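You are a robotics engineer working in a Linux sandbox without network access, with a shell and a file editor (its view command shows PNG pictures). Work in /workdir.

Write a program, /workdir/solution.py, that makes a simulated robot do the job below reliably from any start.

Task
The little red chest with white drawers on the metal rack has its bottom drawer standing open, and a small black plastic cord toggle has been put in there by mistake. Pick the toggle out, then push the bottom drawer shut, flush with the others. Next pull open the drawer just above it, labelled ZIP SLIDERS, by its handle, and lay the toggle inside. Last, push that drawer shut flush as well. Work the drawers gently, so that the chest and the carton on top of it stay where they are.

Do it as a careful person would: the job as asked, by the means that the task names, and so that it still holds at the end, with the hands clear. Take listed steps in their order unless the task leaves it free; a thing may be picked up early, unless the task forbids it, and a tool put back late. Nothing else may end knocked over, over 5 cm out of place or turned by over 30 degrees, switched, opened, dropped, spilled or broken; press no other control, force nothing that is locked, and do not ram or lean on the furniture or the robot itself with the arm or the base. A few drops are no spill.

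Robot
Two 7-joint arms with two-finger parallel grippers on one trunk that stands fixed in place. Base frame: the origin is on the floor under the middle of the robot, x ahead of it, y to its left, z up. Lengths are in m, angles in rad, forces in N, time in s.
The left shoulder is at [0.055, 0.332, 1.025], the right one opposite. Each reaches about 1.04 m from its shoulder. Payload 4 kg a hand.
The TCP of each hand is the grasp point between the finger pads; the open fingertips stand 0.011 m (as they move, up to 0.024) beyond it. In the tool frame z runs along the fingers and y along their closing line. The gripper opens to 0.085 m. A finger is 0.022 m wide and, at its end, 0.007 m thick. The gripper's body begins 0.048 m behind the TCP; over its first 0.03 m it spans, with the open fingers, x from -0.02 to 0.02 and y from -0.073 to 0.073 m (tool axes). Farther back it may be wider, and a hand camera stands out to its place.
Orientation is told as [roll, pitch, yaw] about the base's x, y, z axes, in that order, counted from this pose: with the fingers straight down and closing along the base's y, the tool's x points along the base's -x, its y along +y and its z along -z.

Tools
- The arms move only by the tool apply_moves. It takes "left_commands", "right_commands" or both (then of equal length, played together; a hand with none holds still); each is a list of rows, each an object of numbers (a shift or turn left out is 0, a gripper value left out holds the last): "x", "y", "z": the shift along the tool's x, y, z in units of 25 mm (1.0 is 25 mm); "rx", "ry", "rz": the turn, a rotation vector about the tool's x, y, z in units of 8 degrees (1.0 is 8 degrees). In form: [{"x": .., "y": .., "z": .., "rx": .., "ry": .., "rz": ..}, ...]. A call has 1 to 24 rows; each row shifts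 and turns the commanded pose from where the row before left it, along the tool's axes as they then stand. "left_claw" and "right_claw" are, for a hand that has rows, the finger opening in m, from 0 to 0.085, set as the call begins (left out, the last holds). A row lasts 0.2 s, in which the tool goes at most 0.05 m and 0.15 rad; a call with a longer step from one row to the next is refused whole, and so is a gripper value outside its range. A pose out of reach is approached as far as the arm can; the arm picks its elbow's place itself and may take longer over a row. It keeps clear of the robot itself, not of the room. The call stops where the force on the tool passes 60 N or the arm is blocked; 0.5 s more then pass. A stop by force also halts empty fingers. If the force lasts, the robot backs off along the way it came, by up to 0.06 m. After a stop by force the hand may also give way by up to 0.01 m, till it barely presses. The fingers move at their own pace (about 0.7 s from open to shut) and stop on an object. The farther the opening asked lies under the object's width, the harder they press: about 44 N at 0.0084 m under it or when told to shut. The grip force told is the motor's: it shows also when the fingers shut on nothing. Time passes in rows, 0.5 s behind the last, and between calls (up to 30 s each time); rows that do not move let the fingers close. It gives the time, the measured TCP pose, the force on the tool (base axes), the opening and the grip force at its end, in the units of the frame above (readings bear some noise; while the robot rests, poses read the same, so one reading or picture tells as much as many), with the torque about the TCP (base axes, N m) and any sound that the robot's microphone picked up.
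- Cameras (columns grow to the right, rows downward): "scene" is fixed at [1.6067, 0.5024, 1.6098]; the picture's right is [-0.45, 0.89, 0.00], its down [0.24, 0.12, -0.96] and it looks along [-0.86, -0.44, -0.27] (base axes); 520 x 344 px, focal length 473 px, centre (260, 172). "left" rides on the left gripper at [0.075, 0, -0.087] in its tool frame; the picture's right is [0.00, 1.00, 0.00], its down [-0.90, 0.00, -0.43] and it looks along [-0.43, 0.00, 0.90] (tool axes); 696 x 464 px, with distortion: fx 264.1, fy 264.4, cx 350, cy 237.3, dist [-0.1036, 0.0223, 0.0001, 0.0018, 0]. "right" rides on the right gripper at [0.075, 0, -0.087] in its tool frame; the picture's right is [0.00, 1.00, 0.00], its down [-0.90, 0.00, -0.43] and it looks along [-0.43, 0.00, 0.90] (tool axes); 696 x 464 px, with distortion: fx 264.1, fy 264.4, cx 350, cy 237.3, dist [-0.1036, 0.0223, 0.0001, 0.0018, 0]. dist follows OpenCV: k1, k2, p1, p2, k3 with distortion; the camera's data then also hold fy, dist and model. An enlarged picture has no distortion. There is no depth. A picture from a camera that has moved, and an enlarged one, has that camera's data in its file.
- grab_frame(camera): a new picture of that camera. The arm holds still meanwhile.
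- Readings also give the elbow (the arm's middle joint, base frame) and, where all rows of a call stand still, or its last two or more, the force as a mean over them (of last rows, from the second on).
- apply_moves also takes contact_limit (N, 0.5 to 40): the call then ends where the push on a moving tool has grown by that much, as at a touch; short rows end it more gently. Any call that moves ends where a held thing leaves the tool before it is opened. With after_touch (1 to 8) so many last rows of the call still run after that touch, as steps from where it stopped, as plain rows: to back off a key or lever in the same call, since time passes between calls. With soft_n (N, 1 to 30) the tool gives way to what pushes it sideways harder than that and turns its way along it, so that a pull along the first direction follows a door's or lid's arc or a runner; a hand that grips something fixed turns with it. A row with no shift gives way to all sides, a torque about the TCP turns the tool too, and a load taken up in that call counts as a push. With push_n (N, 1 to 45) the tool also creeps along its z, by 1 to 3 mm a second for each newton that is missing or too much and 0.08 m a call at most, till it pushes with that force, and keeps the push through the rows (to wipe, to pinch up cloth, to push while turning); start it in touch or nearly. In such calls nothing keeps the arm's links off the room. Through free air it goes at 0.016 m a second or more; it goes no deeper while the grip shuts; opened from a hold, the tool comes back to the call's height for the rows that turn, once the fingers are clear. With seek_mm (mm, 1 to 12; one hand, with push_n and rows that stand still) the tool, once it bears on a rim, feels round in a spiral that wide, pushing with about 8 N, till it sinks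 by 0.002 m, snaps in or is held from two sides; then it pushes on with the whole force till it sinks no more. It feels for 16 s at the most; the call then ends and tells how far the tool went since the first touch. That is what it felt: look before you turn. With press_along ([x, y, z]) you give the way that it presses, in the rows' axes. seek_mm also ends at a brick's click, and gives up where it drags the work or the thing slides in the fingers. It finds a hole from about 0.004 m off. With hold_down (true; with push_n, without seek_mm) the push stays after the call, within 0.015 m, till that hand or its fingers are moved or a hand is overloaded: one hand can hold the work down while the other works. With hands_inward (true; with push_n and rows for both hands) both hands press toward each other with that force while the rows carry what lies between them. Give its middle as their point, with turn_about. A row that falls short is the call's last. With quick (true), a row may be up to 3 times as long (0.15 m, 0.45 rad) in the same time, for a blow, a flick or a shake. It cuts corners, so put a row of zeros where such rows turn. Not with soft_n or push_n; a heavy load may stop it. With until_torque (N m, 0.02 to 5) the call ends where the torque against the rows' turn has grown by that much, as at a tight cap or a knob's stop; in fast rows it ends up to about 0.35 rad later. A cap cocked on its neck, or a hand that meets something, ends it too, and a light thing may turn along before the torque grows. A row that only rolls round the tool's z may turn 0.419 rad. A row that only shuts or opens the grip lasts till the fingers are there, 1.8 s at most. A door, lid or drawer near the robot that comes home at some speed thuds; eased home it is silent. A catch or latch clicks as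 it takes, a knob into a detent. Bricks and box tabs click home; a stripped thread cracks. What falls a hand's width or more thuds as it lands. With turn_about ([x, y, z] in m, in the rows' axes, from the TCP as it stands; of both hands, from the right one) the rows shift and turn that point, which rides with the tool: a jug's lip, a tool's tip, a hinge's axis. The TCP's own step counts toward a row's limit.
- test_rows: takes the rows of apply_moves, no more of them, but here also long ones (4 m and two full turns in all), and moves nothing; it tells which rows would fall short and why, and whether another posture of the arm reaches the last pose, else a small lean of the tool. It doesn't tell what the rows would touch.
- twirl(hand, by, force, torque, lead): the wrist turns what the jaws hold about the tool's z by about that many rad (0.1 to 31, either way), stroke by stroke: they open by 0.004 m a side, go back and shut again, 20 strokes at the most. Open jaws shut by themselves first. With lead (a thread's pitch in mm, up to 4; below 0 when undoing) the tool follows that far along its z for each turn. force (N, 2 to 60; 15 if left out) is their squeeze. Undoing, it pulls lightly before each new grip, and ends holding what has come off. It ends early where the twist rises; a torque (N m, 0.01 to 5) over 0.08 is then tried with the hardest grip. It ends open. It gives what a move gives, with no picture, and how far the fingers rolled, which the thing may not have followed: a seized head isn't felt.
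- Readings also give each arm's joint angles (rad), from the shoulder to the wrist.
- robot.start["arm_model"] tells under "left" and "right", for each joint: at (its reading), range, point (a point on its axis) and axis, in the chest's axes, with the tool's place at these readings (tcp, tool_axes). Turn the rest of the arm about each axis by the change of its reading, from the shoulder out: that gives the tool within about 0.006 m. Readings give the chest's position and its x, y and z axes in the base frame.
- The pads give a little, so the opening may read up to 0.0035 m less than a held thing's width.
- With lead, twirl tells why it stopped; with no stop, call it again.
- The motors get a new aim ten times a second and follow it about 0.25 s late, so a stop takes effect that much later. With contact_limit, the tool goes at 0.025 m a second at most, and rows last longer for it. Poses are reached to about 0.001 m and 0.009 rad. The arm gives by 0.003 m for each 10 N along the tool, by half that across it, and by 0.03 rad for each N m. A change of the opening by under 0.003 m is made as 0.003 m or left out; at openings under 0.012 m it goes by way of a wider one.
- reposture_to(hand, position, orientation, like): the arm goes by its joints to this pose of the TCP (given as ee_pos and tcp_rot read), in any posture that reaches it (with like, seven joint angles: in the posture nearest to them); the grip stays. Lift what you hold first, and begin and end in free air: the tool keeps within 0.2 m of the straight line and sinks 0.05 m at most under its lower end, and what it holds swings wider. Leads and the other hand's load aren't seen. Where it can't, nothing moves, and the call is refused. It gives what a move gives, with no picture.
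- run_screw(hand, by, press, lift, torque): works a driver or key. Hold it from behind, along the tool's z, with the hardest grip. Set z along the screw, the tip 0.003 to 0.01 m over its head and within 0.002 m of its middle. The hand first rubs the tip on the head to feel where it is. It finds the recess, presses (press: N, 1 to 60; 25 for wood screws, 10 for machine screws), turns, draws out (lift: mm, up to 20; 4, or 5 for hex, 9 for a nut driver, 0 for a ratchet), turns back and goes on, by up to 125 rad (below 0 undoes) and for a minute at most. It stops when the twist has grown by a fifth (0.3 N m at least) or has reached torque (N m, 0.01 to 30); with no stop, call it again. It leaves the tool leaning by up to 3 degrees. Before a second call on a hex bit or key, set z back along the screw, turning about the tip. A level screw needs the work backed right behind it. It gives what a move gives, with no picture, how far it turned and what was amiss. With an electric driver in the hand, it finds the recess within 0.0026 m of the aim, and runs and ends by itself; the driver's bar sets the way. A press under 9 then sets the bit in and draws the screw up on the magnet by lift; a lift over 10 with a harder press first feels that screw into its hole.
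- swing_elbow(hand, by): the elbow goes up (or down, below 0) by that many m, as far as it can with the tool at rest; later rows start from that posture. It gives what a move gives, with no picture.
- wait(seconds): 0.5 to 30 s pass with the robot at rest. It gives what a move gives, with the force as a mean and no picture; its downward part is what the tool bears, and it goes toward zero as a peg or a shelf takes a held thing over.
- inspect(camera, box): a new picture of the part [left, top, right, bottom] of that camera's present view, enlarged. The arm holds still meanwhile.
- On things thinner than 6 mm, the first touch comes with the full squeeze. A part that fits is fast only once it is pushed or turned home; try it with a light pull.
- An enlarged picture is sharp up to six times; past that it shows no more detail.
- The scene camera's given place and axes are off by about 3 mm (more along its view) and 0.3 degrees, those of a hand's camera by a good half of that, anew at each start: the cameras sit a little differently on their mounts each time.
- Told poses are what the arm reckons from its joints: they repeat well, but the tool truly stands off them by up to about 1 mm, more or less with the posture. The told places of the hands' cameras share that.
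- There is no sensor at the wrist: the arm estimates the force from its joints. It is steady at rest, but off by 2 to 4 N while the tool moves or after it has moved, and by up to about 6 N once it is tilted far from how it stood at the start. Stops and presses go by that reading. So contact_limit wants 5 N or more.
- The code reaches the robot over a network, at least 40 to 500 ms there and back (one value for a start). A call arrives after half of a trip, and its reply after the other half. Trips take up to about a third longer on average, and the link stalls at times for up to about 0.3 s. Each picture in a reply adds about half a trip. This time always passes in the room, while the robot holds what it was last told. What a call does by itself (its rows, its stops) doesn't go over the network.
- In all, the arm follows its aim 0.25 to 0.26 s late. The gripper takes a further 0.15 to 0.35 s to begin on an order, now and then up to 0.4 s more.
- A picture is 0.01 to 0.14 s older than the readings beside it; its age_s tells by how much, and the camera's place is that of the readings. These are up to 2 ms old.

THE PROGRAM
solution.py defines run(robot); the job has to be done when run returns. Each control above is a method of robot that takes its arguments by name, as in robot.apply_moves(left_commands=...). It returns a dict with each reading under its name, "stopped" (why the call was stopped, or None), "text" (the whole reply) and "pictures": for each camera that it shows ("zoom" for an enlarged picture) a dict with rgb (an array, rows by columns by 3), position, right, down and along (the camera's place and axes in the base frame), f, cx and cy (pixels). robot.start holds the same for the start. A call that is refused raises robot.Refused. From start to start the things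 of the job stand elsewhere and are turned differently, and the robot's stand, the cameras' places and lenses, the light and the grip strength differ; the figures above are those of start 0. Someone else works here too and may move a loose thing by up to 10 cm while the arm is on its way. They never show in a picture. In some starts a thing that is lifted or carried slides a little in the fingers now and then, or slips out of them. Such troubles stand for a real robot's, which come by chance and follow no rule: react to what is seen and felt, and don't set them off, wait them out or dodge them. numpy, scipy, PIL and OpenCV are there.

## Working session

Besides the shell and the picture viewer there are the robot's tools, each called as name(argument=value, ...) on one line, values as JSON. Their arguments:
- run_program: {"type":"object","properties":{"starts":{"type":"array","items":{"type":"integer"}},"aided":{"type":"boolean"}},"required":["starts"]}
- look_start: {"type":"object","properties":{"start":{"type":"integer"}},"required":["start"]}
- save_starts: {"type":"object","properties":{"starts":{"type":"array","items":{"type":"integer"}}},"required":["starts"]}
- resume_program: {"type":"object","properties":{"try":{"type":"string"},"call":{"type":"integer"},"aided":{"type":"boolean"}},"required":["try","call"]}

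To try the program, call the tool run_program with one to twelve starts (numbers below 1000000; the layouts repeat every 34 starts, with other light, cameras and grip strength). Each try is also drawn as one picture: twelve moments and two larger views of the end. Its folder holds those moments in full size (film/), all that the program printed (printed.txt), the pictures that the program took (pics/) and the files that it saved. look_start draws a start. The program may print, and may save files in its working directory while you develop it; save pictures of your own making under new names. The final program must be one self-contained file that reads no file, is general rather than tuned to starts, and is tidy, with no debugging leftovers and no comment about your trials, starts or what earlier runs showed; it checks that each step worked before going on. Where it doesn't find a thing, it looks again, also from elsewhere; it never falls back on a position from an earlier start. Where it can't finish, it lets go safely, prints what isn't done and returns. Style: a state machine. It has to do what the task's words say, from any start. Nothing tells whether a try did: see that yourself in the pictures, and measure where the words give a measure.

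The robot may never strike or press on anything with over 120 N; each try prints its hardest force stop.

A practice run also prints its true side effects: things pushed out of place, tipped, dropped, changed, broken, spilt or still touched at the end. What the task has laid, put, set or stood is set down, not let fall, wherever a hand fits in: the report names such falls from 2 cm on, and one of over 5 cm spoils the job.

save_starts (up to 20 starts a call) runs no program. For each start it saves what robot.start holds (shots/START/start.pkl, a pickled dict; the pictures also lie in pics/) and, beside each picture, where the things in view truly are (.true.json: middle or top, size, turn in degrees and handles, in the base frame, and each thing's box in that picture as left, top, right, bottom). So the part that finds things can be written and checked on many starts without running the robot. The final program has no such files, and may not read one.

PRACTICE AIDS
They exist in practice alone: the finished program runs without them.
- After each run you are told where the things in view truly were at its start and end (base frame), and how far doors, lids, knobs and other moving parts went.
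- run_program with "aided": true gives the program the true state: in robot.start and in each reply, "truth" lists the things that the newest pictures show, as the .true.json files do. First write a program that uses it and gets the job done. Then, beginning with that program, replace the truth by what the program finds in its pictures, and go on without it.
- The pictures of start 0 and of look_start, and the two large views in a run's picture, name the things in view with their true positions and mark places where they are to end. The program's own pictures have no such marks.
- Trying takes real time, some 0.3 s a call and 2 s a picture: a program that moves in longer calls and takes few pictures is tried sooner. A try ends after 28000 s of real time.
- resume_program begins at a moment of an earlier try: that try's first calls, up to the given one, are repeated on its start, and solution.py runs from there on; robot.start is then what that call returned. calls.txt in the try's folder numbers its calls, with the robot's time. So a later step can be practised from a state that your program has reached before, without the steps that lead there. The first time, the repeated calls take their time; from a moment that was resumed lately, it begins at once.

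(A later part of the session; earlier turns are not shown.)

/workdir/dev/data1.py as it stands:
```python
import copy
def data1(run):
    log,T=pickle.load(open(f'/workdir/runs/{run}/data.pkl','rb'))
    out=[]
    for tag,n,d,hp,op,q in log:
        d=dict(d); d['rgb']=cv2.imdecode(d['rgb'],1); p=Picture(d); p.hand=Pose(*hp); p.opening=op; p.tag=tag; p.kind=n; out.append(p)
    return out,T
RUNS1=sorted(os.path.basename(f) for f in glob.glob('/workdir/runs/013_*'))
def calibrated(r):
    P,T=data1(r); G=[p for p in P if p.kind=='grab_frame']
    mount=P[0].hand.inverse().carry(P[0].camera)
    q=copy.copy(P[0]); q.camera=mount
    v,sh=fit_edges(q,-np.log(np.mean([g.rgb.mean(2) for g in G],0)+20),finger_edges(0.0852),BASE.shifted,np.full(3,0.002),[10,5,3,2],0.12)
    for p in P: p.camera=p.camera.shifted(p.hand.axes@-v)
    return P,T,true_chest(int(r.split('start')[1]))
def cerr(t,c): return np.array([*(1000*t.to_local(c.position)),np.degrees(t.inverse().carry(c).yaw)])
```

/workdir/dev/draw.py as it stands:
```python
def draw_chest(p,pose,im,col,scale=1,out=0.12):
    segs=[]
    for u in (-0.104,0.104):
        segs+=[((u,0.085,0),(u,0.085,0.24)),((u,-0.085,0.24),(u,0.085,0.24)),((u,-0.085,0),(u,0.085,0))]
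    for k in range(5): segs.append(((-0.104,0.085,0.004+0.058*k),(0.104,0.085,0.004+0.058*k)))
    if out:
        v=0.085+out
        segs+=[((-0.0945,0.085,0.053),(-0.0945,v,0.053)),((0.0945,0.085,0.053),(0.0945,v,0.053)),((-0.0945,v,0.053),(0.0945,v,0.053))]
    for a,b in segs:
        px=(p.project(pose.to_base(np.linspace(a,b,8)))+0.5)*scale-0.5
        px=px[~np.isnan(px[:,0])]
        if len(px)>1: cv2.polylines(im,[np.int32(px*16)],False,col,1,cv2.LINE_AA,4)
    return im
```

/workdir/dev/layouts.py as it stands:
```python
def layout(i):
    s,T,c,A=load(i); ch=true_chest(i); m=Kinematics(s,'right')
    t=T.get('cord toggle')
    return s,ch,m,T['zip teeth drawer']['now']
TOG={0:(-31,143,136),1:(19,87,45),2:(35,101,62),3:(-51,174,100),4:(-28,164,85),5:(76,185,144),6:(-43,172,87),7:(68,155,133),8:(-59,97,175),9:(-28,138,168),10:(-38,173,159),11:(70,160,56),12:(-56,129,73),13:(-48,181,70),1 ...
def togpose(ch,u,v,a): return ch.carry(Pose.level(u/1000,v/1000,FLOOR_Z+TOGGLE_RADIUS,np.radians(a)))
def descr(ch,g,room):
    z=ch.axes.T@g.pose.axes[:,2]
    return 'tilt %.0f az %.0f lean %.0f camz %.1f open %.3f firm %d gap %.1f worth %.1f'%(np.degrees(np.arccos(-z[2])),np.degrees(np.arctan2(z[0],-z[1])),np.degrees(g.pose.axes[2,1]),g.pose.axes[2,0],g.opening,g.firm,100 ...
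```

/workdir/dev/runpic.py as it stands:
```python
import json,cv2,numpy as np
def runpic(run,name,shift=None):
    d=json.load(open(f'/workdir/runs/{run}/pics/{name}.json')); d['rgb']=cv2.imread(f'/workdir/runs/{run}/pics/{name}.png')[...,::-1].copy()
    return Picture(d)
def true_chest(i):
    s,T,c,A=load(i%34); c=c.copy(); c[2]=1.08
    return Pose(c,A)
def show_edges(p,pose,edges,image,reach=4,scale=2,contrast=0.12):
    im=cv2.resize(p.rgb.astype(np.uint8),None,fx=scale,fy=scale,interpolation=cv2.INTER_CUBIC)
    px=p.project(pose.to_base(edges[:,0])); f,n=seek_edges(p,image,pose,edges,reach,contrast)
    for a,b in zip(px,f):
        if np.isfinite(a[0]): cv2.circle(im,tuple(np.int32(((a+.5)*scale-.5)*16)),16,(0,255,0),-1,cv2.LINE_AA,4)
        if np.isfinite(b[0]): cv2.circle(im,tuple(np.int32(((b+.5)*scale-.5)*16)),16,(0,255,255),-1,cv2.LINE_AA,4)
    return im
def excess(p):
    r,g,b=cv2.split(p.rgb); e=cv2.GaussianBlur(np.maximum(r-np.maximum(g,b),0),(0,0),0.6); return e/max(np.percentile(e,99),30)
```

```bash
cd /workdir; cat src/10_head.py src/50_arm.py
```

```text
"""Move the cord toggle from the open bottom drawer of the red chest to the drawer above it.

The right hand does the work.  It needs empty fingers for the handle, so the toggle
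rests on the wooden table while the drawers are changed over.  The chest slides under
less force than the arm can feel, so every push and pull is measured in pictures.

Chest frame: the origin is the middle of the chest's foot, u runs along its front,
v out of its front, z up.  Lengths are in m, angles in rad unless they say degrees.
"""
import contextlib
import functools
import itertools
from collections import Counter, namedtuple

import cv2
import numpy as np
from scipy.ndimage import distance_transform_edt
from scipy.optimize import least_squares
from scipy.spatial.transform import Rotation

# The chest and its drawers.
HALF_WIDTH, FRONT, HEIGHT = 0.104, 0.085, 0.240
RAIL, PITCH = 0.008, 0.058                  # the red frame's bars; from drawer to drawer
INNER_HALF_WIDTH, WALL = 0.091, 0.003
FLOOR_Z, RIM_Z = 0.013, 0.053               # heights in the bottom drawer
TAB_Z, TAB_HALF_WIDTH, TAB_DEPTH, TAB_THICKNESS = 0.021, 0.016, 0.022, 0.006
LABEL_Z = 0.039                             # the middle of a label's lettering
DRAWER_DEPTH, TRAVEL = 0.16, 0.128
BOTTOM, SLIDERS = 0, 1
SHELF_HEIGHT = 1.08                         # nominal; the close pictures correct it
TABLE_HEIGHT = 0.75                         # nominal; a touch corrects it

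# The toggle is a small, slightly tapered barrel.
TOGGLE_RADIUS, TOGGLE_LENGTH = 0.006, 0.022
TOGGLE_PROFILE = ((-0.011, 0.0046), (-0.0098, 0.0058), (0.0098, 0.0045), (0.011, 0.0033))  # x, radius

# The gripper.
OPEN, EMPTY = 0.085, 0.004                  # openings: the widest; under this it holds nothing
TAB_OPENING = 0.026
PAD_HALF_WIDTH, PAD_THICKNESS, PAD_LENGTH = 0.011, 0.007, 0.0375
HAND_DOWN = np.diag([-1.0, 1.0, -1.0])
UP = np.array([0.0, 0.0, 1.0])


class GiveUp(Exception):
    """The job cannot be carried on."""


# ---------------------------------------------------------------- geometry

def unit(vector):
    vector = np.asarray(vector, float)
    return vector / np.linalg.norm(vector, axis=-1, keepdims=True)


def turn(axis, angle):
    return Rotation.from_euler(axis, angle).as_matrix()


def grid(*axes):
    """All combinations of the given values, one to a row."""
    return np.stack(np.meshgrid(*axes, indexing="ij"), -1).reshape(-1, len(axes)).astype(float)


def outline(corners, spacing):
    """Points along the line through the given corners."""
    corners = np.asarray(corners, float)
    return np.vstack([np.linspace(a, b, int(np.linalg.norm(b - a) / spacing) + 2)
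                      for a, b in zip(corners, corners[1:])])


class Pose(namedtuple("Pose", "position axes")):
    """A place and its axes (as columns); it also serves as a frame for other things."""

    @classmethod
    def level(cls, x, y, z, yaw):
        return cls(np.array([x, y, z], float), turn("z", yaw))

    @property
    def yaw(self):
        return np.arctan2(self.axes[1, 0], self.axes[0, 0])

    def to_base(self, points):
        return np.asarray(points, float) @ self.axes.T + self.position

    def to_local(self, points):
        return (np.asarray(points, float) - self.position) @ self.axes

    def carry(self, pose):
        """A pose given in this frame, told in the base frame."""
        return Pose(self.to_base(pose.position), self.axes @ pose.axes)

    def inverse(self):
        return Pose(-self.position @ self.axes, self.axes.T)

    def shifted(self, shift):
        return Pose(self.position + shift, self.axes)

    def backed(self, distance):
        """This pose of the hand, drawn back along its fingers."""
        return self.shifted(-distance * self.axes[:, 2])

    def towards(self, other, share):
        spin = Rotation.from_matrix(self.axes.T @ other.axes).as_rotvec()
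        return Pose(self.position + share * (other.position - self.position),
                    self.axes @ Rotation.from_rotvec(share * spin).as_matrix())

    def apart(self, other):
        """The distance and the angle to another pose."""
        return (np.linalg.norm(other.position - self.position),
                Rotation.from_matrix(self.axes.T @ other.axes).magnitude())


def hand_axes(tilt, yaw=0.0, roll=0.0, lean=0.0):
    """Tool axes from angles in degrees.

    The fingers rise by `tilt` from straight down toward -v, with the camera on top;
    `yaw` swings them toward +u, `roll` turns the hand about them, and `lean` tips
    the closing line out of level.
    """
    upright = np.array([[0.0, -1.0, 0.0], [-1.0, 0.0, 0.0], [0.0, 0.0, -1.0]])
    angles = np.radians([yaw, tilt, lean, roll])
    return (turn("z", angles[0]) @ upright @ turn("y", angles[1])
            @ turn("x", angles[2]) @ turn("z", angles[3]))


def fingertip(opening):
    """How far the fingertips stand beyond the TCP; they swing on 57.5 mm links."""
    return np.sqrt(0.0575 ** 2 - (opening / 2 - 0.0055) ** 2) - 0.033



# ---------------------------------------------------------------- the room and the arm's shape

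def slab(corners, half_widths, spacing):
    """Points on a part of the hand: a (y, z) outline with its half width along x."""
    rim = outline(np.column_stack([np.broadcast_to(half_widths, len(corners)), corners]), spacing)
    return np.vstack([rim, rim * [-1, 1, 1], rim[::2] * [0, 1, 1]])


@functools.lru_cache(maxsize=None)
def finger_points(opening):
    """Points on the outside of both fingers and their links, in the tool frame."""
    gap, tip = opening / 2, fingertip(opening)
    back = gap + PAD_THICKNESS
    finger = np.vstack([
        slab([(gap, tip - PAD_LENGTH), (gap, tip), (back, tip), (back, tip - PAD_LENGTH)],
             PAD_HALF_WIDTH, 0.004),
        slab([(gap + 0.012, tip - 0.006), (gap + 0.0135, tip - 0.011), (gap + 0.0135, tip - 0.036)], 0.0075, 0.004),
        slab([(gap + 0.003, tip - 0.037), (gap + 0.015, tip - 0.037), (gap + 0.030, tip - 0.046),
              (0.062 + 0.08 * opening, -0.062 - 0.25 * opening), (0.06 + 0.08 * opening, -0.068 - 0.25 * opening),
              (0.041, -0.087), (0.036, -0.1)], 0.0135, 0.004),
        slab([(gap + 0.002, tip - 0.04), (0.006, -0.07), (0.008, -0.082), (0.02, -0.082), (0.019, -0.07),
              (gap + 0.013, tip - 0.044)], [0.0135, 0.0195, 0.0195, 0.0195, 0.0195, 0.0135], 0.005),
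        slab([(0.0, -0.048), (0.02, -0.05), (0.041, -0.08)], 0.0135, 0.008)])
    return np.unique(np.vstack([finger, finger * [1, -1, 1]]).round(4), axis=0)


@functools.lru_cache(maxsize=None)
def hand_balls(opening):
    """The whole hand as balls in the tool frame: their middles and their radii."""
    boxes = [((0.062, 0.099), (-0.014, 0.014), (-0.114, -0.08), 0.012),      # hand camera
             ((0.035, 0.079), (-0.049, 0.049), (-0.164, -0.125), 0.012),     # wrist module
             ((-0.053, -0.03), (-0.016, 0.016), (-0.12, -0.083), 0.007)]     # connector
    ring = np.radians(np.arange(0, 360, 15))
    parts = [(finger_points(opening), 0.0),
             (np.column_stack([0.029 * np.cos(ring), 0.029 * np.sin(ring), np.full(len(ring), -0.111)]), 0.01),
             (grid([0], [0], np.arange(-0.12, -0.18, -0.01) - 0.005), 0.039),
             (grid([0], [0], np.arange(-0.19, -0.23, -0.01)), 0.044)]
    for *box, radius in boxes:
        inset = 0.57 * radius
        parts.append((grid(*[np.linspace(low + inset, high - inset, int((high - low) / (2 * inset)) + 1)
                             for low, high in box]), radius))
    return (np.vstack([points for points, _ in parts]),
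            np.concatenate([np.full(len(points), radius) for points, radius in parts]))


class Room:
    """Obstacles, as groups of boxes that each stand square in some frame."""

    def __init__(self, *groups):
        self.groups = [(frame, np.array(boxes, float)) for frame, boxes in groups]

    def __add__(self, other):
        return Room(*self.groups, *other.groups)

    def distance(self, points):
        """From each point to the nearest obstacle; below 0 inside of one."""
        nearest = np.full(np.shape(points)[:-1], np.inf)
        for frame, boxes in self.groups:
            x, y, z = (np.maximum(low - along[..., None], along[..., None] - high) for along, (low, high)
                       in zip(np.moveaxis(frame.to_local(points), -1, 0), boxes.transpose(1, 2, 0)))
            outside = np.sqrt(np.maximum(x, 0) ** 2 + np.maximum(y, 0) ** 2 + np.maximum(z, 0) ** 2)
            inside = np.minimum(np.maximum(np.maximum(x, y), z), 0)
            nearest = np.minimum(nearest, (outside + inside).min(axis=-1))
        return nearest

    def hand_clearance(self, pose, opening):
        middles, radii = hand_balls(round(opening, 3))
        return (self.distance(pose.to_base(middles)) - radii).min()

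    def clearances_at(self, places, axes, opening, enough):
        """The hand's clearances, up to `enough`, in one attitude at several nearby places."""
        middles, radii = hand_balls(round(opening, 3))
        middles, centre = middles @ axes.T, places.mean(axis=0)
        near = self.distance(middles + centre) - radii < enough + np.linalg.norm(places - centre, axis=1).max()
        return (self.distance(middles[near] + places[:, None]) - radii[near]).min(axis=1, initial=enough)

    def clearances(self, first, last, opening):
        """The hand's clearances along a straight move."""
        distance, angle = first.apart(last)
        shares = np.linspace(0, 1, int(max(distance / 0.008, angle / 0.06)) + 2)
        return np.array([self.hand_clearance(first.towards(last, share), opening) for share in shares])

    def hides(self, point, camera):
        return self.distance(np.linspace(point, camera, 150)).min() < 0


BASE = Pose(np.zeros(3), np.eye(3))
ANY = (-3.0, 3.0)
MAST = Room((BASE, [((-0.08, -0.01), (-0.035, 0.035), (0.0, 1.7)),
                    ((-0.1, 0.06), (-0.09, 0.07), (1.48, 1.7))]))
LOW_THINGS = Room((BASE, [(ANY, ANY, (-1.0, 0.88))]))                        # table, chairs
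WORK_SPACE = Room((BASE, [((0.15, 3.0), (-3.0, 0.36), ANY)]))                  # of the right arm
UNSEEN_SIDE = Room((BASE, [(ANY, (-3.0, -0.42), ANY), ((0.15, 3.0), (-3.0, -0.28), (0.0, 1.14))]))


def chest_room(chest, shoulder, level=None, out=0.0):
    """The chest with one drawer standing `out`, and all the space that its rack may take.

    The open drawer's floor is left out, since the fingers have to come down to it.
    """
    rack = np.clip(chest.to_local(shoulder)[1] - 0.10, 0.10, 0.18)
    outer, face = INNER_HALF_WIDTH + WALL, FRONT + out
    boxes = [((-3.0, -0.15), (-3.0, rack), ANY),                  # posts and the next bay
             ((-3.0, -HALF_WIDTH), (-3.0, 0.10), ANY),
             ((-3.0, -outer), (-3.0, FRONT), ANY),
             ((outer, 3.0), (-3.0, FRONT), ANY),
             (ANY, (-3.0, rack), (-3.0, 0.0)),                    # the shelf and all below it
             (ANY, (-3.0, rack), (0.415, 3.0))]                   # the shelf above
    if level is None:
        boxes.append((ANY, (-3.0, FRONT), ANY))
    else:
        walls = (level * PITCH + RAIL, level * PITCH + RIM_Z)
        boxes += [(ANY, (-3.0, FRONT), ((level + 1) * PITCH, 3.0)),
                  (ANY, (-3.0, FRONT), (-3.0, level * PITCH)),
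                  (ANY, (-3.0, face - DRAWER_DEPTH), ANY),
                  ((-outer, -INNER_HALF_WIDTH), (-3.0, face), walls),
                  ((INNER_HALF_WIDTH, outer), (-3.0, face), walls),
                  ((-outer, outer), (face - WALL, face), walls)]
    for k in range(4):
        root, middle = (face if k == level else FRONT), k * PITCH + TAB_Z
        boxes.append(((-TAB_HALF_WIDTH, TAB_HALF_WIDTH), (root, root + TAB_DEPTH),
                      (middle - TAB_THICKNESS / 2, middle + TAB_THICKNESS / 2)))
    return Room((chest, boxes))


class Kinematics:
    """One arm's joints, built from the model that the robot gives at the start."""

    LINK_RADIUS = 0.05
    SWINGS = np.radians(np.arange(-60, 121, 7.5))   # of the elbow, round the line to the wrist

    def __init__(self, start, side):
        model = start["arm_model"][side]
        trunk = Pose(np.array(start["chest position"]), np.array(start["chest axes"]).T)
        self.rest = np.array(model["at"])
        self.low, self.high = np.array(model["range"]).T
        self.points = trunk.to_base(model["point"])
        self.axes = unit(model["axis"] @ trunk.axes.T)
        tool_axes = Rotation.from_matrix(trunk.axes @ np.array(model["tool_axes"]).T).as_matrix()
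        self.tool = Pose(trunk.to_base(model["tcp"]), tool_axes)
        self.shoulder = np.append(self.points[0, :2], self.points[1, 2])
        self.upper_arm, self.forearm = np.linalg.norm(np.diff(self.points[1::2], axis=0), axis=1)
        self.hand_length = np.linalg.norm(self.tool.position - self.points[5])
        self.upright_tool, _, upright_axes = self.forward(np.zeros(7))
        self.senses = np.sign(upright_axes.sum(axis=1))
        self.body = MAST                            # the rest of the robot

    def forward(self, joints):
        """The tool's pose, and each joint's point and axis."""
        spins = Rotation.from_rotvec(self.axes * (joints - self.rest)[:, None]).as_matrix()
        rotation, shift = np.eye(3), np.zeros(3)
        points, axes = np.empty((7, 3)), np.empty((7, 3))
        for i in range(7):
            points[i], axes[i] = rotation @ self.points[i] + shift, rotation @ self.axes[i]
            rotation = rotation @ spins[i]
            shift = points[i] - rotation @ self.points[i]
        return Pose(shift, rotation).carry(self.tool), points, axes

    def solve(self, pose, joints):
        """The joint angles near the given ones that reach the pose, or None."""
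        for _ in range(30):
            now, points, axes = self.forward(joints)
            error = np.append(pose.position - now.position,
                              0.3 * cv2.Rodrigues(pose.axes @ now.axes.T)[0])
            if error @ error < 1e-7:
                return joints
            jacobian = np.hstack([np.cross(axes, now.position - points), 0.3 * axes])
            step = jacobian @ np.linalg.solve(jacobian.T @ jacobian + 1e-4 * np.eye(6), error)
            joints = np.clip(joints + step * min(1.0, 0.5 / abs(step).max()),
                             self.low + 0.05, self.high - 0.05)
        return None

    def as_room(self, joints):
        """The arm in this posture, as an obstacle."""
        pose, points, _ = self.forward(joints)
        links = [(points[0], points[3], 0.06), (points[3], points[5], 0.06), (points[5], pose.position, 0.09)]
        return Room((BASE, [np.column_stack([np.minimum(a, b) - pad, np.maximum(a, b) + pad])
                            for a, b, pad in links]))

    def spine_clearance(self, elbow, wrist, pointing, room):
        upper = np.linspace((self.shoulder + elbow) / 2, elbow, 4)
        spine = [upper, np.linspace(elbow, wrist, 8), np.linspace(wrist, wrist + 0.08 * pointing, 3)]
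        return room.distance(np.concatenate(spine)).min(axis=0) - self.LINK_RADIUS

    def link_clearance(self, joints, room):
        pose, points, _ = self.forward(joints)
        return self.spine_clearance(points[3], points[5], pose.axes[:, 2], room)

    def clearance(self, joints, opening, room):
        return min(self.link_clearance(joints, room), room.hand_clearance(self.forward(joints)[0], opening))

    def slack(self, joints):
        return np.minimum(joints - self.low, self.high - joints).min(axis=-1)

    def elbow_choices(self, poses, room):
        """For each pose and swing: the elbow, the wrist and the ease, from 0 (none) to 1."""
        pointing = np.array([pose.axes[:, 2] for pose in poses])[:, None]
        wrist = np.array([pose.position for pose in poses])[:, None] - self.hand_length * pointing
        span = np.linalg.norm(wrist - self.shoulder, axis=2, keepdims=True)
        line = (wrist - self.shoulder) / span
        side = unit(np.cross(UP, line))
        along = (self.upper_arm ** 2 - self.forearm ** 2 + span ** 2) / (2 * span)
        radius = np.sqrt(np.maximum(self.upper_arm ** 2 - along ** 2, 1e-6))
        elbow = self.shoulder + along * line + radius * (
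            np.cos(self.SWINGS)[:, None] * np.cross(line, side) + np.sin(self.SWINGS)[:, None] * side)
        wrist = np.broadcast_to(wrist, elbow.shape)
        bend = np.arccos(np.clip((unit(wrist - elbow) * pointing).sum(axis=2), -1, 1))
        stretch = self.upper_arm + self.forearm - span[..., 0]
        margins = [(self.spine_clearance(elbow, wrist, pointing, room + self.body) - 0.012) / 0.05,
                   (self.high[5] - 0.08 - bend) / 0.3, 0.3 + bend / 0.7,
                   (stretch - 0.01) / 0.04, (span[..., 0] - 0.27) / 0.06]
        return elbow, wrist, np.clip(functools.reduce(np.minimum, margins), 0, 1)

    def rough_postures(self, elbow, wrist, pose):
        """The four sets of joint angles that put the elbow and the hand about there."""
        upper, fore = unit(elbow - self.shoulder), unit(wrist - elbow)
        hinge = unit(np.cross(upper, fore))
        upper_axes, fore_axes = (np.column_stack([np.cross(hinge, z), hinge, z]) for z in (upper, fore))
        triples = Rotation.from_matrix(
            [upper_axes, fore_axes.T @ pose.axes @ self.upright_tool.axes.T]).as_euler("ZYZ")
        shoulders, wrists = ([t, t * [1, -1, 1] + [np.pi, 0, np.pi]] for t in triples)
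        angles = np.array([[*s, np.arccos(upper @ fore), *w] for s in shoulders for w in wrists])
        return (angles * self.senses + np.pi) % (2 * np.pi) - np.pi

    def follow(self, joints, poses):
        """The postures along straight moves through the poses, or None where they fail."""
        track = [joints]
        for first, second in zip(poses, poses[1:]):
            distance, angle = first.apart(second)
            for share in np.linspace(0, 1, int(max(distance / 0.04, angle / 0.15)) + 2)[1:]:
                track.append(self.solve(first.towards(second, share), track[-1]))
                if track[-1] is None:
                    return None
        return track

    def can_follow(self, joints, poses, room):
        track = self.follow(joints, poses)
        return track is not None and min(self.link_clearance(q, room + self.body) for q in track) > 0.01

    def posture_for(self, poses, room, now):
        """A good posture at the first pose from which straight moves reach the others, or None."""
        elbow, wrist, ease = self.elbow_choices(poses, room)
        ease = ease.min(axis=0)
        ranked = [(0.15 * np.linalg.norm(joints - now) - ease[k] + 2 * max(0.45 - self.slack(joints), 0),
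                   joints)
                  for k in np.flatnonzero(ease)
                  for joints in self.rough_postures(elbow[0, k], wrist[0, k], poses[0])]
        for _, seed in sorted(ranked, key=lambda entry: entry[0])[:12]:
            joints = self.solve(poses[0], seed)
            if joints is not None and self.can_follow(joints, poses, room):
                return joints
        return None

    def route(self, first, last, opening, room):
        """Postures that lead from one to another through free air, or None."""
        room = room + self.body + LOW_THINGS
        ends = [self.clearance(q, opening, room) for q in (first, last)]

        def free(a, b):
            for q in np.linspace(a, b, int(abs(b - a).max() / 0.04) + 3)[1:-1]:
                needed = min(0.03, *(clear - 0.002 + 0.02 * abs(q - end).max()
                                     for clear, end in zip(ends, (first, last))))
                if self.clearance(q, opening, room) < needed:
                    return False
            return True

        if free(first, last):
            return [last]
        random = np.random.default_rng(0)
        vias = (first + random.uniform(0, 1, (400, 1)) * (last - first)
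                + random.normal(size=(400, 7)) * np.linspace(0.1, 0.7, 400)[:, None])
        for via in np.clip(vias, self.low + 0.15, self.high - 0.15):
            if self.clearance(via, opening, room) > 0.04 and free(first, via) and free(via, last):
                return [via, last]
        return None
```

```bash
cd /workdir; cat src/55_motion.py src/57_eye.py src/60_plans.py
```

```text
class Arm:
    """Moves one arm and keeps its latest readings."""

    def __init__(self, robot, side):
        self.robot, self.side = robot, side
        self.model = Kinematics(robot.start, side)
        self.reading = robot.start

    def read(self, name):
        return np.array(self.reading[f"{self.side}_{name}"])

    @property
    def pose(self):
        return Pose(self.read("ee_pos"), turn("xyz", self.read("tcp_rot")) @ HAND_DOWN)

    @property
    def joints(self):
        return self.read("joint angles")

    @property
    def opening(self):
        return float(self.read("grip_width"))

    @property
    def lost_load(self):
        """Whether the last move ended only because something slipped from the fingers."""
        return "left the tool" in str(self.reading["stopped"])

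    def play(self, rows, **options):
        self.reading = self.robot.apply_moves(**{f"{self.side}_commands": rows}, **options)

    def set_fingers(self, opening):
        self.play([{"x": 0.0}] * 3, **{f"{self.side}_claw": float(opening)})

    def rows_to(self, target, step):
        start = self.pose
        distance, angle = start.apart(target)
        poses = [start.towards(target, share)
                 for share in np.linspace(0, 1, int(max(distance / step, angle / 0.12)) + 2)]
        rows = []
        for before, after in zip(poses, poses[1:]):
            move = before.inverse().carry(after)
            spin = Rotation.from_matrix(move.axes).as_rotvec(degrees=True)
            rows.append(dict(zip(("x", "y", "z", "rx", "ry", "rz"),
                                 map(float, (*move.position / 0.025, *spin / 8)))))
        return rows

    def glide(self, target, step=0.03, **options):
        """Move straight to a pose, `step` to a row; False if the arm met something on the way."""
        for _ in range(2):
            rows = self.rows_to(target, step)
            for first in range(0, len(rows), 24):
                self.play(rows[first:first + 24], **options)
                if self.reading["stopped"]:
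                    break
            if not self.lost_load:
                break
        return not self.reading["stopped"]

    def drive(self, shift, step):
        """Move by a shift against a load, making up for the arm's give along it."""
        goal, way = self.pose.position + shift, unit(shift)
        for _ in range(4):
            left = (goal - self.pose.position) @ way
            if left < 0.0004 or not self.glide(self.pose.shifted(left * way), min(step, left / 3), contact_limit=15):
                return

    def press_down(self, most):
        """Sink a millimetre at a time until the arm gives a little: a press of a few newtons."""
        top = self.pose.position[2]
        for sunk in np.arange(0.001, most, 0.001):
            self.glide(self.pose.shifted(-0.001 * UP))
            if self.pose.position[2] - (top - sunk) > 0.0012:
                return

    def bend_to(self, joints):
        """Go by the joints, in pieces short enough to stay on the checked way; False if refused."""
        start = self.joints
        for piece in np.linspace(start, joints, int(abs(joints - start).max() / 0.6) + 2)[1:]:
            pose = self.model.forward(piece)[0]
            try:
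                self.reading = self.robot.reposture_to(
                    hand=self.side, position=pose.position.tolist(), like=piece.tolist(),
                    orientation=Rotation.from_matrix(pose.axes @ HAND_DOWN).as_euler("xyz").tolist())
            except self.robot.Refused:
                return False
            if self.lost_load:
                return self.bend_to(joints)
            if self.reading["stopped"]:
                raise GiveUp(f"the {self.side} arm was stopped ({self.reading['stopped']})")
        return True

    def travel(self, posture, room):
        """Go to a posture through free air; False if there is no way."""
        route = None if posture is None else self.model.route(self.joints, posture, self.opening, room)
        return route is not None and all(self.bend_to(joints) for joints in route)

    def enter(self, path, room):
        """Go to a path's first pose, in a posture from which the others follow; False if it can't."""
        here = self.pose
        distance, angle = here.apart(path[0])
        if distance < 0.3 and angle < 1.0 and self.model.can_follow(self.joints, [here, *path], room):
            gaps = room.clearances(here, path[0], self.opening)
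            if gaps.min() >= min(0.02, gaps[0], gaps[-1]) - 0.002:
                self.glide(path[0])
                if self.pose.apart(path[0])[0] < 0.006:
                    return True
        return self.travel(self.model.posture_for(path, room, self.joints), room)

    def enter_any(self, paths, room):
        """Enter the first of the paths that the arm can follow, and give it; or None."""
        return next((path for path in itertools.islice(paths, 12) if self.enter(path, room)), None)

    def swing(self, angle):
        """Swing the whole arm about the upright axis of its first joint."""
        self.bend_to(self.joints + np.eye(7)[0] * self.model.senses[0] * angle)


def finger_edges(opening):
    """The edges of the pads that the hand's camera sees against the room, in the tool frame."""
    tip, half = fingertip(opening), PAD_HALF_WIDTH
    edges = []
    for side in (-1, 1):
        y = side * opening / 2
        edges += [
            edge_samples((-0.008, y, tip), (0.008, y, tip), (0, 0, 1), 10),
            edge_samples((-half, y, tip - 0.004), (-half, y, tip - 0.033), (-1, 0, 0), 14),
            edge_samples((half, y + side * 0.002, tip), (half, y + side * 0.006, tip), (0, 0, 1), 5)]
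    return np.vstack(edges)


class Eye:
    """A hand's camera.  The open fingers in its pictures tell how it sits on its mount."""

    def __init__(self, arm):
        self.arm = arm
        self.on_hand = Picture(arm.robot.start["pictures"][arm.side])
        self.on_hand.camera = arm.pose.inverse().carry(self.on_hand.camera)
        self.shift = np.zeros(3)
        self.finger_images = []
        self.learn(self.on_hand)

    def learn(self, picture):
        if self.arm.opening < OPEN - 0.0006:
            return
        self.finger_images.append(picture.rgb.mean(axis=2))
        values, share = fit_edges(self.on_hand, -np.log(np.mean(self.finger_images, axis=0) + 20),
                                  finger_edges(self.arm.opening), BASE.shifted,
                                  np.full(3, 0.002), [10, 5, 3, 2], 0.12)
        if share > 0.75:
            self.shift = -values

    def corrected(self, picture):
        picture.camera = picture.camera.shifted(self.arm.pose.axes @ self.shift)
        return picture

    def look(self):
        picture = Picture(self.arm.robot.grab_frame(camera=self.arm.side)["pictures"][self.arm.side])
        self.learn(picture)
        return self.corrected(picture)

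    def zoom(self, picture, point, radius):
        """An enlarged picture about a point of the present one; that one itself if out of view."""
        box = picture.box_around(point, radius)
        if box is None:
            return picture
        reply = self.arm.robot.inspect(camera=self.arm.side, box=box)
        return self.corrected(Picture(reply["pictures"]["zoom"]))


# ---------------------------------------------------------------- choosing poses

CAMERA_MOUNT = Pose(np.array([0.075, 0.0, -0.087]), turn("y", np.radians(-25.5)) @ turn("z", np.pi / 2))
TIP_GAP = 0.0013                            # between the fingers and the ground under the toggle
LEAST_GAP = 0.002                           # between the hand and the chest

Grasp = namedtuple("Grasp", "pose opening firm worth")
Drag = namedtuple("Drag", "pose opening stroke worth")


def by_ease(paths, costs, model, room):
    """Those of the paths (lists of poses) that suit the arm, the easiest and cheapest first."""
    eases = np.array([model.elbow_choices(path, room)[2].min(axis=0).max() for path in paths])
    return [paths[k] for k in np.argsort(np.array(costs) - eases) if eases[k] > 0]


def viewing_poses(frame, spot, targets, hand, room):
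    """Poses with the camera at a spot that show all the targets above the fingers."""
    paths, costs = [], []
    for tilt, yaw in grid(range(10, 111, 10), range(-75, 91, 15)):
        axes = hand_axes(tilt, yaw)
        x, y, z = (np.subtract(targets, spot) @ axes @ CAMERA_MOUNT.axes).T
        pose = frame.carry(Pose(spot - axes @ CAMERA_MOUNT.position, axes))
        if (np.all((abs(x) < z) & (-0.82 * z < y) & (y < 0.06 * z))
                and room.hand_clearance(pose, hand.opening) > 0.02):
            paths.append([pose])
            costs.append(0.3 * hand.pose.apart(pose)[1] + 0.6 * abs(x / z).max())
    return by_ease(paths, costs, hand.model, room)


def best_grasp_with(axes, toggle, room):
    """The best grasp, if any, of a lying toggle with one attitude of the hand.

    The toggle's frame has x along its axis; the hand's axes are given in that frame.
    """
    sideways = unit(axes[:, 1] * [1, 1, 0])
    ahead = np.cross(UP, sideways)
    lengthwise, across = abs(sideways[:2])
    width = round(TOGGLE_LENGTH * lengthwise + 2 * TOGGLE_RADIUS * across, 3)
    skew = np.degrees(np.arcsin(min(lengthwise, across)))
    tip = fingertip(width)
    pad = outline([(-PAD_HALF_WIDTH, 0, 0), (-PAD_HALF_WIDTH, 0, tip),
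                   (PAD_HALF_WIDTH, 0, tip), (PAD_HALF_WIDTH, 0, 0)], 0.001) @ axes.T
    best = None
    for play in (0.014, 0.008):
        opening = width + play
        height = TIP_GAP - TOGGLE_RADIUS - min((finger_points(w) @ axes[2]).min() for w in (opening, width))
        depths = -(height + pad[:, 2] + width / 2 * abs(axes[2, 1]))    # of the higher pad, under the axis
        if depths.max() < (0.0022 if across > lengthwise else 0.001):
            continue
        stretch = pad[depths > 0] @ ahead
        leeway = (np.ptp(stretch) / 2 + (0.005 if across > lengthwise else 0.0)) * max(1 - skew / 30, 0)
        offsets = grid(np.arange(-4, 5) * 0.003, np.array([-1, 0, 1]) * (play / 2 - 0.002))
        offsets = offsets[abs(offsets[:, 0]) <= leeway + 0.001]
        middle = (height * UP - stretch.mean() * ahead
                  + height * axes[2, 1] / (sideways @ axes[:, 1]) * -sideways)
        places = toggle.to_base(middle + offsets @ [ahead, sideways])
        gaps = room.clearances_at(places, toggle.axes @ axes, opening, 0.008)
        for place, (along, aside), gap in zip(places, abs(offsets), gaps):
            worth = (3 * min(gap / 0.004, 1) + gap / 0.008 + depths.max() / 0.0045 + (play / 2 - aside) / 0.007
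                     - (skew / 22) ** 2 - along / 0.012 - 2 * abs(axes[2, 1]))
            if gap > LEAST_GAP and (best is None or worth > best.worth):
                firm = gap > 0.0032 and depths.max() > 0.003 and along < 0.7 * leeway + 0.001
                best = Grasp(Pose(place, toggle.axes @ axes), opening, firm, worth)
    return best


def suiting_the_arm(attitudes, toggle, room, model, plan_with):
    """The plans for those attitudes of the hand at the toggle that suit the arm, the best first."""
    poses = [toggle.carry(Pose(np.zeros(3), axes)).backed(0.03) for axes in attitudes]
    eases = model.elbow_choices(poses, room)[2].max(axis=1)
    plans = [(plan_with(axes), ease) for axes, pose, ease in zip(attitudes, poses, eases)
             if ease and room.hand_clearance(pose, 0.01) > -0.012]
    return sorted((plan._replace(worth=plan.worth + 0.7 * np.sqrt(ease)) for plan, ease in plans if plan),
                  key=lambda plan: -plan.worth)


def toggle_grasps(toggle, room, model):
    """Ways to take the toggle that suit the arm, the best first."""
    yaws = grid(range(0, 360, 90), range(-20, 21, 10)).sum(axis=1)
    attitudes = [hand_axes(tilt, yaw) for yaw, tilt in grid(yaws, range(-60, 61, 8))]
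    return suiting_the_arm(attitudes, toggle, room, model, lambda axes: best_grasp_with(axes, toggle, room))


def best_drag_with(axes, toggle, goal, room):
    """The best way, if any, to draw the toggle toward a goal under the lowest edge of the shut fingertips."""
    way = (goal - toggle.position) * [1, 1, 0]
    strokes = np.array([length * turn("z", bearing) @ unit(way) for length, bearing in grid(
        [0.008, 0.016, 0.028, 0.045], np.radians(range(-60, 61, 20)))])
    gains = np.linalg.norm(way) - np.linalg.norm(way - strokes, axis=1)
    corners = grid([-PAD_HALF_WIDTH, PAD_HALF_WIDTH], [-PAD_THICKNESS, PAD_THICKNESS], [fingertip(0.0)]) @ axes.T
    edge = corners[corners[:, 2] < corners[:, 2].min() + 0.0005]
    half = (edge[-1] - edge[0]) / 2
    offsets = grid([0.0, -0.004, 0.004, -0.008, 0.008], [0.0, -0.4, 0.4, -0.8, 0.8])   # along the toggle, along the edge
    places = toggle.to_base([0, 0, TOGGLE_RADIUS] - edge.mean(axis=0) + offsets @ [[1, 0, 0], half])
    gaps = room.clearances_at(places, toggle.axes @ axes, 0.0, 0.008)
    merits = min(abs(half[1]) / 0.005, 1) - abs(offsets) @ [100, 0.5]
    chosen = np.argmax(merits + 4 * np.minimum(gaps / 0.005, 1))
    if gaps[chosen] < LEAST_GAP:
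        return None
    pose = Pose(places[chosen], toggle.axes @ axes)
    passed = pose.position + np.linspace(0, 1, 5)[:, None, None] * strokes
    gaps = room.clearances_at(passed.reshape(-1, 3), pose.axes, 0.0, 0.008).reshape(5, -1).min(axis=0)
    worths = np.where((gaps > LEAST_GAP) & (gains > 0.003),
                      4 * np.minimum(gaps / 0.005, 1) + gaps / 0.008 + gains / 0.015, -np.inf)
    return Drag(pose, 0.0, strokes[worths.argmax()], worths.max() + merits[chosen]) if worths.max() > 0 else None


def toggle_drags(toggle, goal, room, model):
    """Ways to draw the toggle toward a goal that suit the arm, the best first."""
    attitudes = [hand_axes(*angles) for angles in grid(
        [0, 10, 20, 30, 38, 44, 48, 52, 56, 60], range(0, 360, 10), range(0, 360, 90))]
    return suiting_the_arm(attitudes, toggle, room, model, lambda axes: best_drag_with(axes, toggle, goal, room))


def ways_down(pose, opening, room, model, height):
    """Paths (far, near, pose) that bring the fingers down from free air, the best first."""
    sideways = unit(pose.axes[:, 1] * [1, 1, 0])
    ways = [UP + slant * turn("z", bearing) @ sideways
            for slant, bearing in np.vstack([[0, 0], grid([0.3, 0.6, 1.0, 1.5], np.radians(range(0, 360, 45)))])]
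    near = max((pose.shifted(0.013 * way) for way in ways if opening < EMPTY or abs(way @ sideways) < 0.01),
               key=lambda end: (room.clearances(pose, end, opening).clip(max=0.008).mean()
                                + 0.001 * unit(pose.position - end.position) @ pose.axes[:, 2]))
    paths, costs = [], []
    for way in ways:
        far = near.shifted((height + 0.005) * way)
        gaps = room.clearances(near, far, opening)
        if gaps[-1] > 0.015 and gaps.min() > min(gaps[0], 0.004) - 0.0005:
            paths.append([far, near, pose])
            costs.append(1.5 * unit(way) @ pose.axes[:, 2] - 150 * gaps.clip(max=0.012).mean())
    return by_ease(paths, costs, model, room)


def resting_poses(place, grasp, toggle, room, model):
    """Poses that set the toggle, as it was taken, on the ground at a place."""
    held = grasp.pose.inverse().carry(toggle)
    ends = held.to_base(grid([-TOGGLE_LENGTH / 2, TOGGLE_LENGTH / 2], [0], [0]))
    paths, costs = [], []
    for yaw, tilt in grid(range(0, 360, 15), range(-40, 41, 10)):
        axes = turn("z", np.radians(yaw)) @ grasp.pose.axes @ turn("y", np.radians(tilt))
        lowest = min((ends @ axes[2]).min() - TOGGLE_RADIUS, (finger_points(0.016) @ axes[2]).min())
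        pose = Pose(place - (axes @ held.position) * [1, 1, 0] - lowest * UP, axes)
        gap = room.hand_clearance(pose, grasp.opening)
        if gap > 0.004 and axes[2, 2] < -0.6:
            paths.append([pose, pose.backed(0.05)])
            costs.append(abs(tilt) / 25 - 60 * min(gap, 0.015))
    return [path[0] for path in by_ease(paths, costs, model, room)]


def pushing_paths(chest, level, out, room, model):
    """Straight paths of the shut fingers that end with their tips on the shut drawer's face."""
    paths, costs = [], []
    for tilt, yaw in grid([60, 70, 80], range(-30, 51, 10)):
        axes = hand_axes(tilt, yaw)
        hand = finger_points(0.0) @ axes.T
        contact = np.array([-0.045 if yaw >= 0 else 0.045, FRONT, level * PITCH + 0.04])
        end = chest.carry(Pose(contact - hand[hand[:, 1].argmin()], axes))
        if room.hand_clearance(end.shifted(0.008 * chest.axes[:, 1]), 0.0) > 0.0075:
            paths.append([end.shifted((out + 0.03) * chest.axes[:, 1]), end])
            costs.append(abs(yaw) / 100 + abs(tilt - 70) / 100)
    return by_ease(paths, costs, model, room)


def pulling_paths(chest, level, out, goal, room, model):
    """Paths (before, on the tab, pulled, clear) for fingers above and below a drawer's tab."""
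    paths, costs = [], []
    for yaw in range(-45, 51, 5):
        axes = hand_axes(90, yaw, roll=90 if yaw >= 0 else -90)
        corner = PAD_HALF_WIDTH * abs(axes[1, 0])
        tip = np.array([0.004 * axes[0, 2], FRONT + out + 0.004 + corner, level * PITCH + TAB_Z - 0.0004])
        grip = chest.carry(Pose(tip - fingertip(0.0) * axes[:, 2], axes))
        if room.hand_clearance(grip, TAB_OPENING) > 0.003:
            paths.append([grip.shifted(way * chest.axes[:, 1]) for way in (0.045, 0.0, goal - out, goal - out + 0.045)])
            costs.append(abs(yaw) / 100)
    return by_ease(paths, costs, model, room)
```

```bash
cd /workdir; cat dev/view.py dev/env.py; python dev/view.py 2 020_start28:88 020_start28:100 2>&1 | tail -3
```

```text
import sys,cv2,numpy as np,glob
sys.path.insert(0,'/workdir/dev')
from mont import mont
def find(spec):
    r,n=spec.split(':'); f=sorted(glob.glob(f'/workdir/runs/{r}*/pics/*.png'))
    return f[int(n[1:])] if n[0]=='i' else [x for x in f if int(x.split('/')[-1].split('_')[0])==int(n)][0]
fs=[find(a) for a in sys.argv[2:]]
cols=int(sys.argv[1]); w=min(696,1500//cols)
mont([(f.split('/')[-3]+' '+f.split('/')[-1][:-4],cv2.imread(f)[...,::-1]) for f in fs],cols,(w,w*2//3))
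import sys,time,os,glob; sys.path.insert(0,'/workdir/dev')
from truth import *
for f in sorted(glob.glob('/workdir/src/*.py')): exec(compile(open(f).read(),f,'exec'))
exec(open('/workdir/dev/draw.py').read())
np.set_printoptions(precision=3,suppress=True,linewidth=200)
exec(open('/workdir/dev/runpic.py').read())
exec(open('/workdir/dev/data1.py').read())
exec(open('/workdir/dev/layouts.py').read())
```

View /workdir/runs/020_start28/film.png

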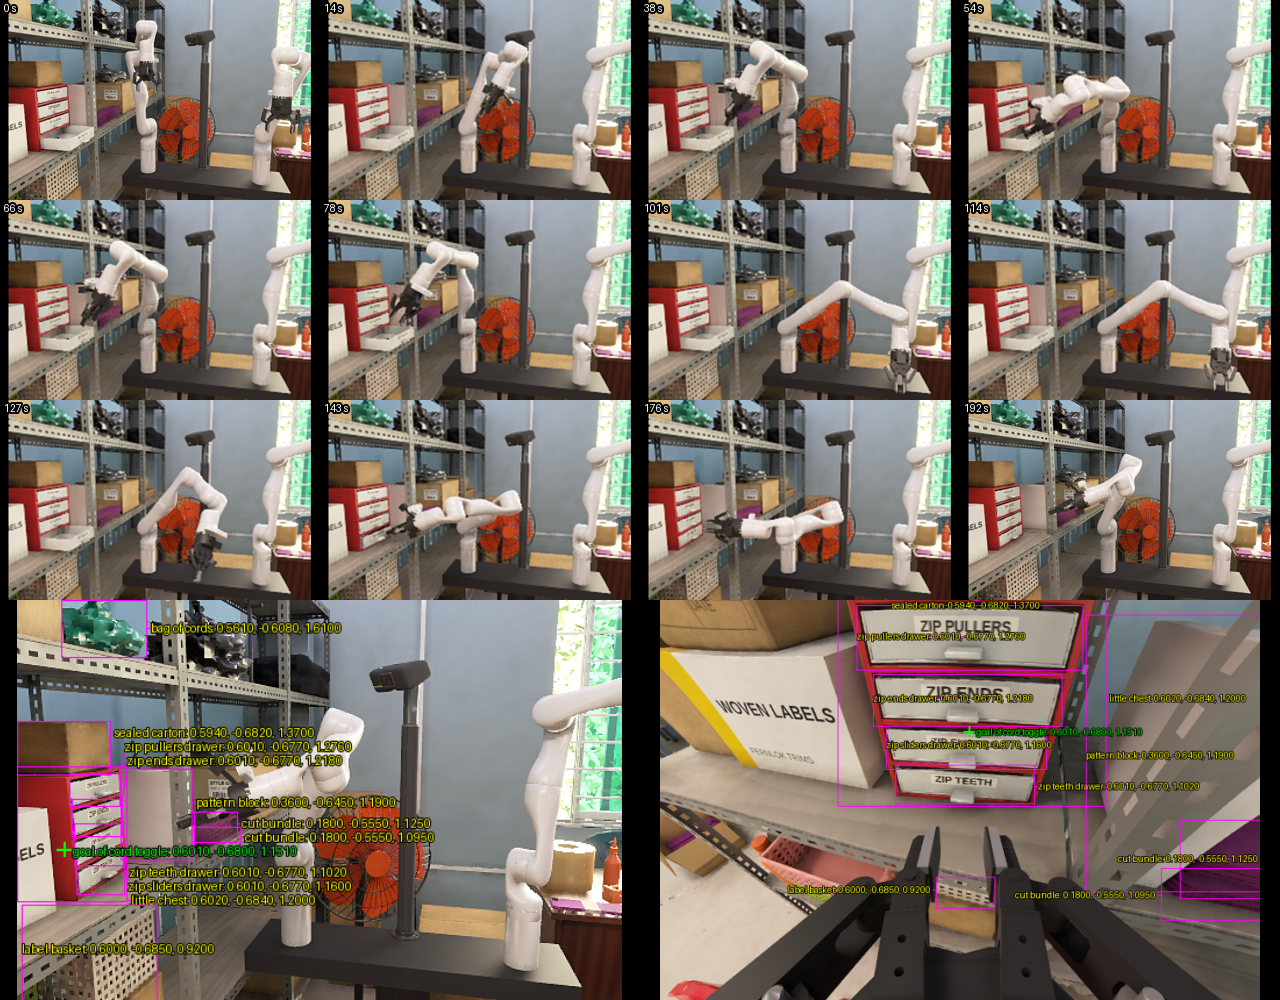

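```bash
cd /workdir; cat runs/020_start28/calls.txt | awk '{print}' | sed -n 1,104p | grep -n reposture | awk '{printf "%s ", $0} END {print ""}'; for r in runs/0{13,14,15,16,20}_*; do python3 - "$r" <<'E'
import sys
L=[l.split() for l in open(sys.argv[1]+'/calls.txt')]
out=[]
for a,b in zip(L,L[1:]):
    try:
        if b[3]=='reposture_to': out.append((int(b[0]),round(float(b[1])-float(a[1]),1)))
    except Exception as e: pass
print(sys.argv[1],[o for o in out if o[1]>3.5])
E
done
```

```text
1:1 2.5 s reposture_to 2:2 4.8 s reposture_to 3:3 6.9 s reposture_to 4:4 9.3 s reposture_to 5:5 11.7 s reposture_to 6:6 14.1 s reposture_to 7:7 16.5 s reposture_to 8:8 18.8 s reposture_to 9:9 21.2 s reposture_to 10:10 24.9 s reposture_to 40:40 71.0 s reposture_to 41:41 73.5 s reposture_to 42:42 75.8 s reposture_to 43:43 78.3 s reposture_to 44:44 80.7 s reposture_to 45:45 83.2 s reposture_to 51:51 96.2 s reposture_to 52:52 98.0 s reposture_to 53:53 100.6 s reposture_to 60:60 117.7 s reposture_to 61:61 119.9 s reposture_to 62:62 122.2 s reposture_to 66:66 127.0 s reposture_to 67:67 128.9 s reposture_to 68:68 130.9 s reposture_to 69:69 133.2 s reposture_to 91:91 164.6 s reposture_to 92:92 175.8 s reposture_to 97:97 185.9 s reposture_to 98:98 188.2 s reposture_to 99:99 190.5 s reposture_to 
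runs/013_start103 [(8, 3.8)]
runs/013_start104 []
runs/013_start107 [(12, 3.7)]
runs/013_start110 []
runs/013_start114 [(4, 4.2), (8, 4.2)]
runs/013_start117 [(14, 3.7)]
runs/013_start119 []
runs/013_start121 [(11, 3.7)]
runs/013_start127 [(8, 3.7)]
runs/013_start129 [(4, 4.1), (8, 4.2)]
runs/013_start130 [(10, 3.9)]
runs/013_start132 [(4, 3.6), (8, 3.8)]
runs/014_start4 [(8, 3.8), (22, 4.5), (37, 4.3), (93, 3.9), (95, 13.2)]
runs/015_start4 [(8, 3.8), (22, 4.5), (37, 4.3)]
runs/016_start21 [(11, 4.0)]
runs/016_start23 [(8, 4.1), (22, 5.0), (45, 5.2), (98, 3.7)]
runs/016_start32 [(8, 3.9)]
runs/016_start5 [(34, 3.8), (52, 6.7), (66, 4.7)]
runs/020_start1 [(8, 4.0), (114, 3.7), (157, 15.1)]
runs/020_start21 [(11, 4.1), (100, 4.5)]
runs/020_start28 [(10, 3.7), (91, 4.3), (92, 11.2)]
runs/020_start31 [(8, 4.0), (145, 6.3)]
runs/020_start32 [(8, 3.9)]
runs/020_start8 [(4, 3.8), (70, 4.7)]
```

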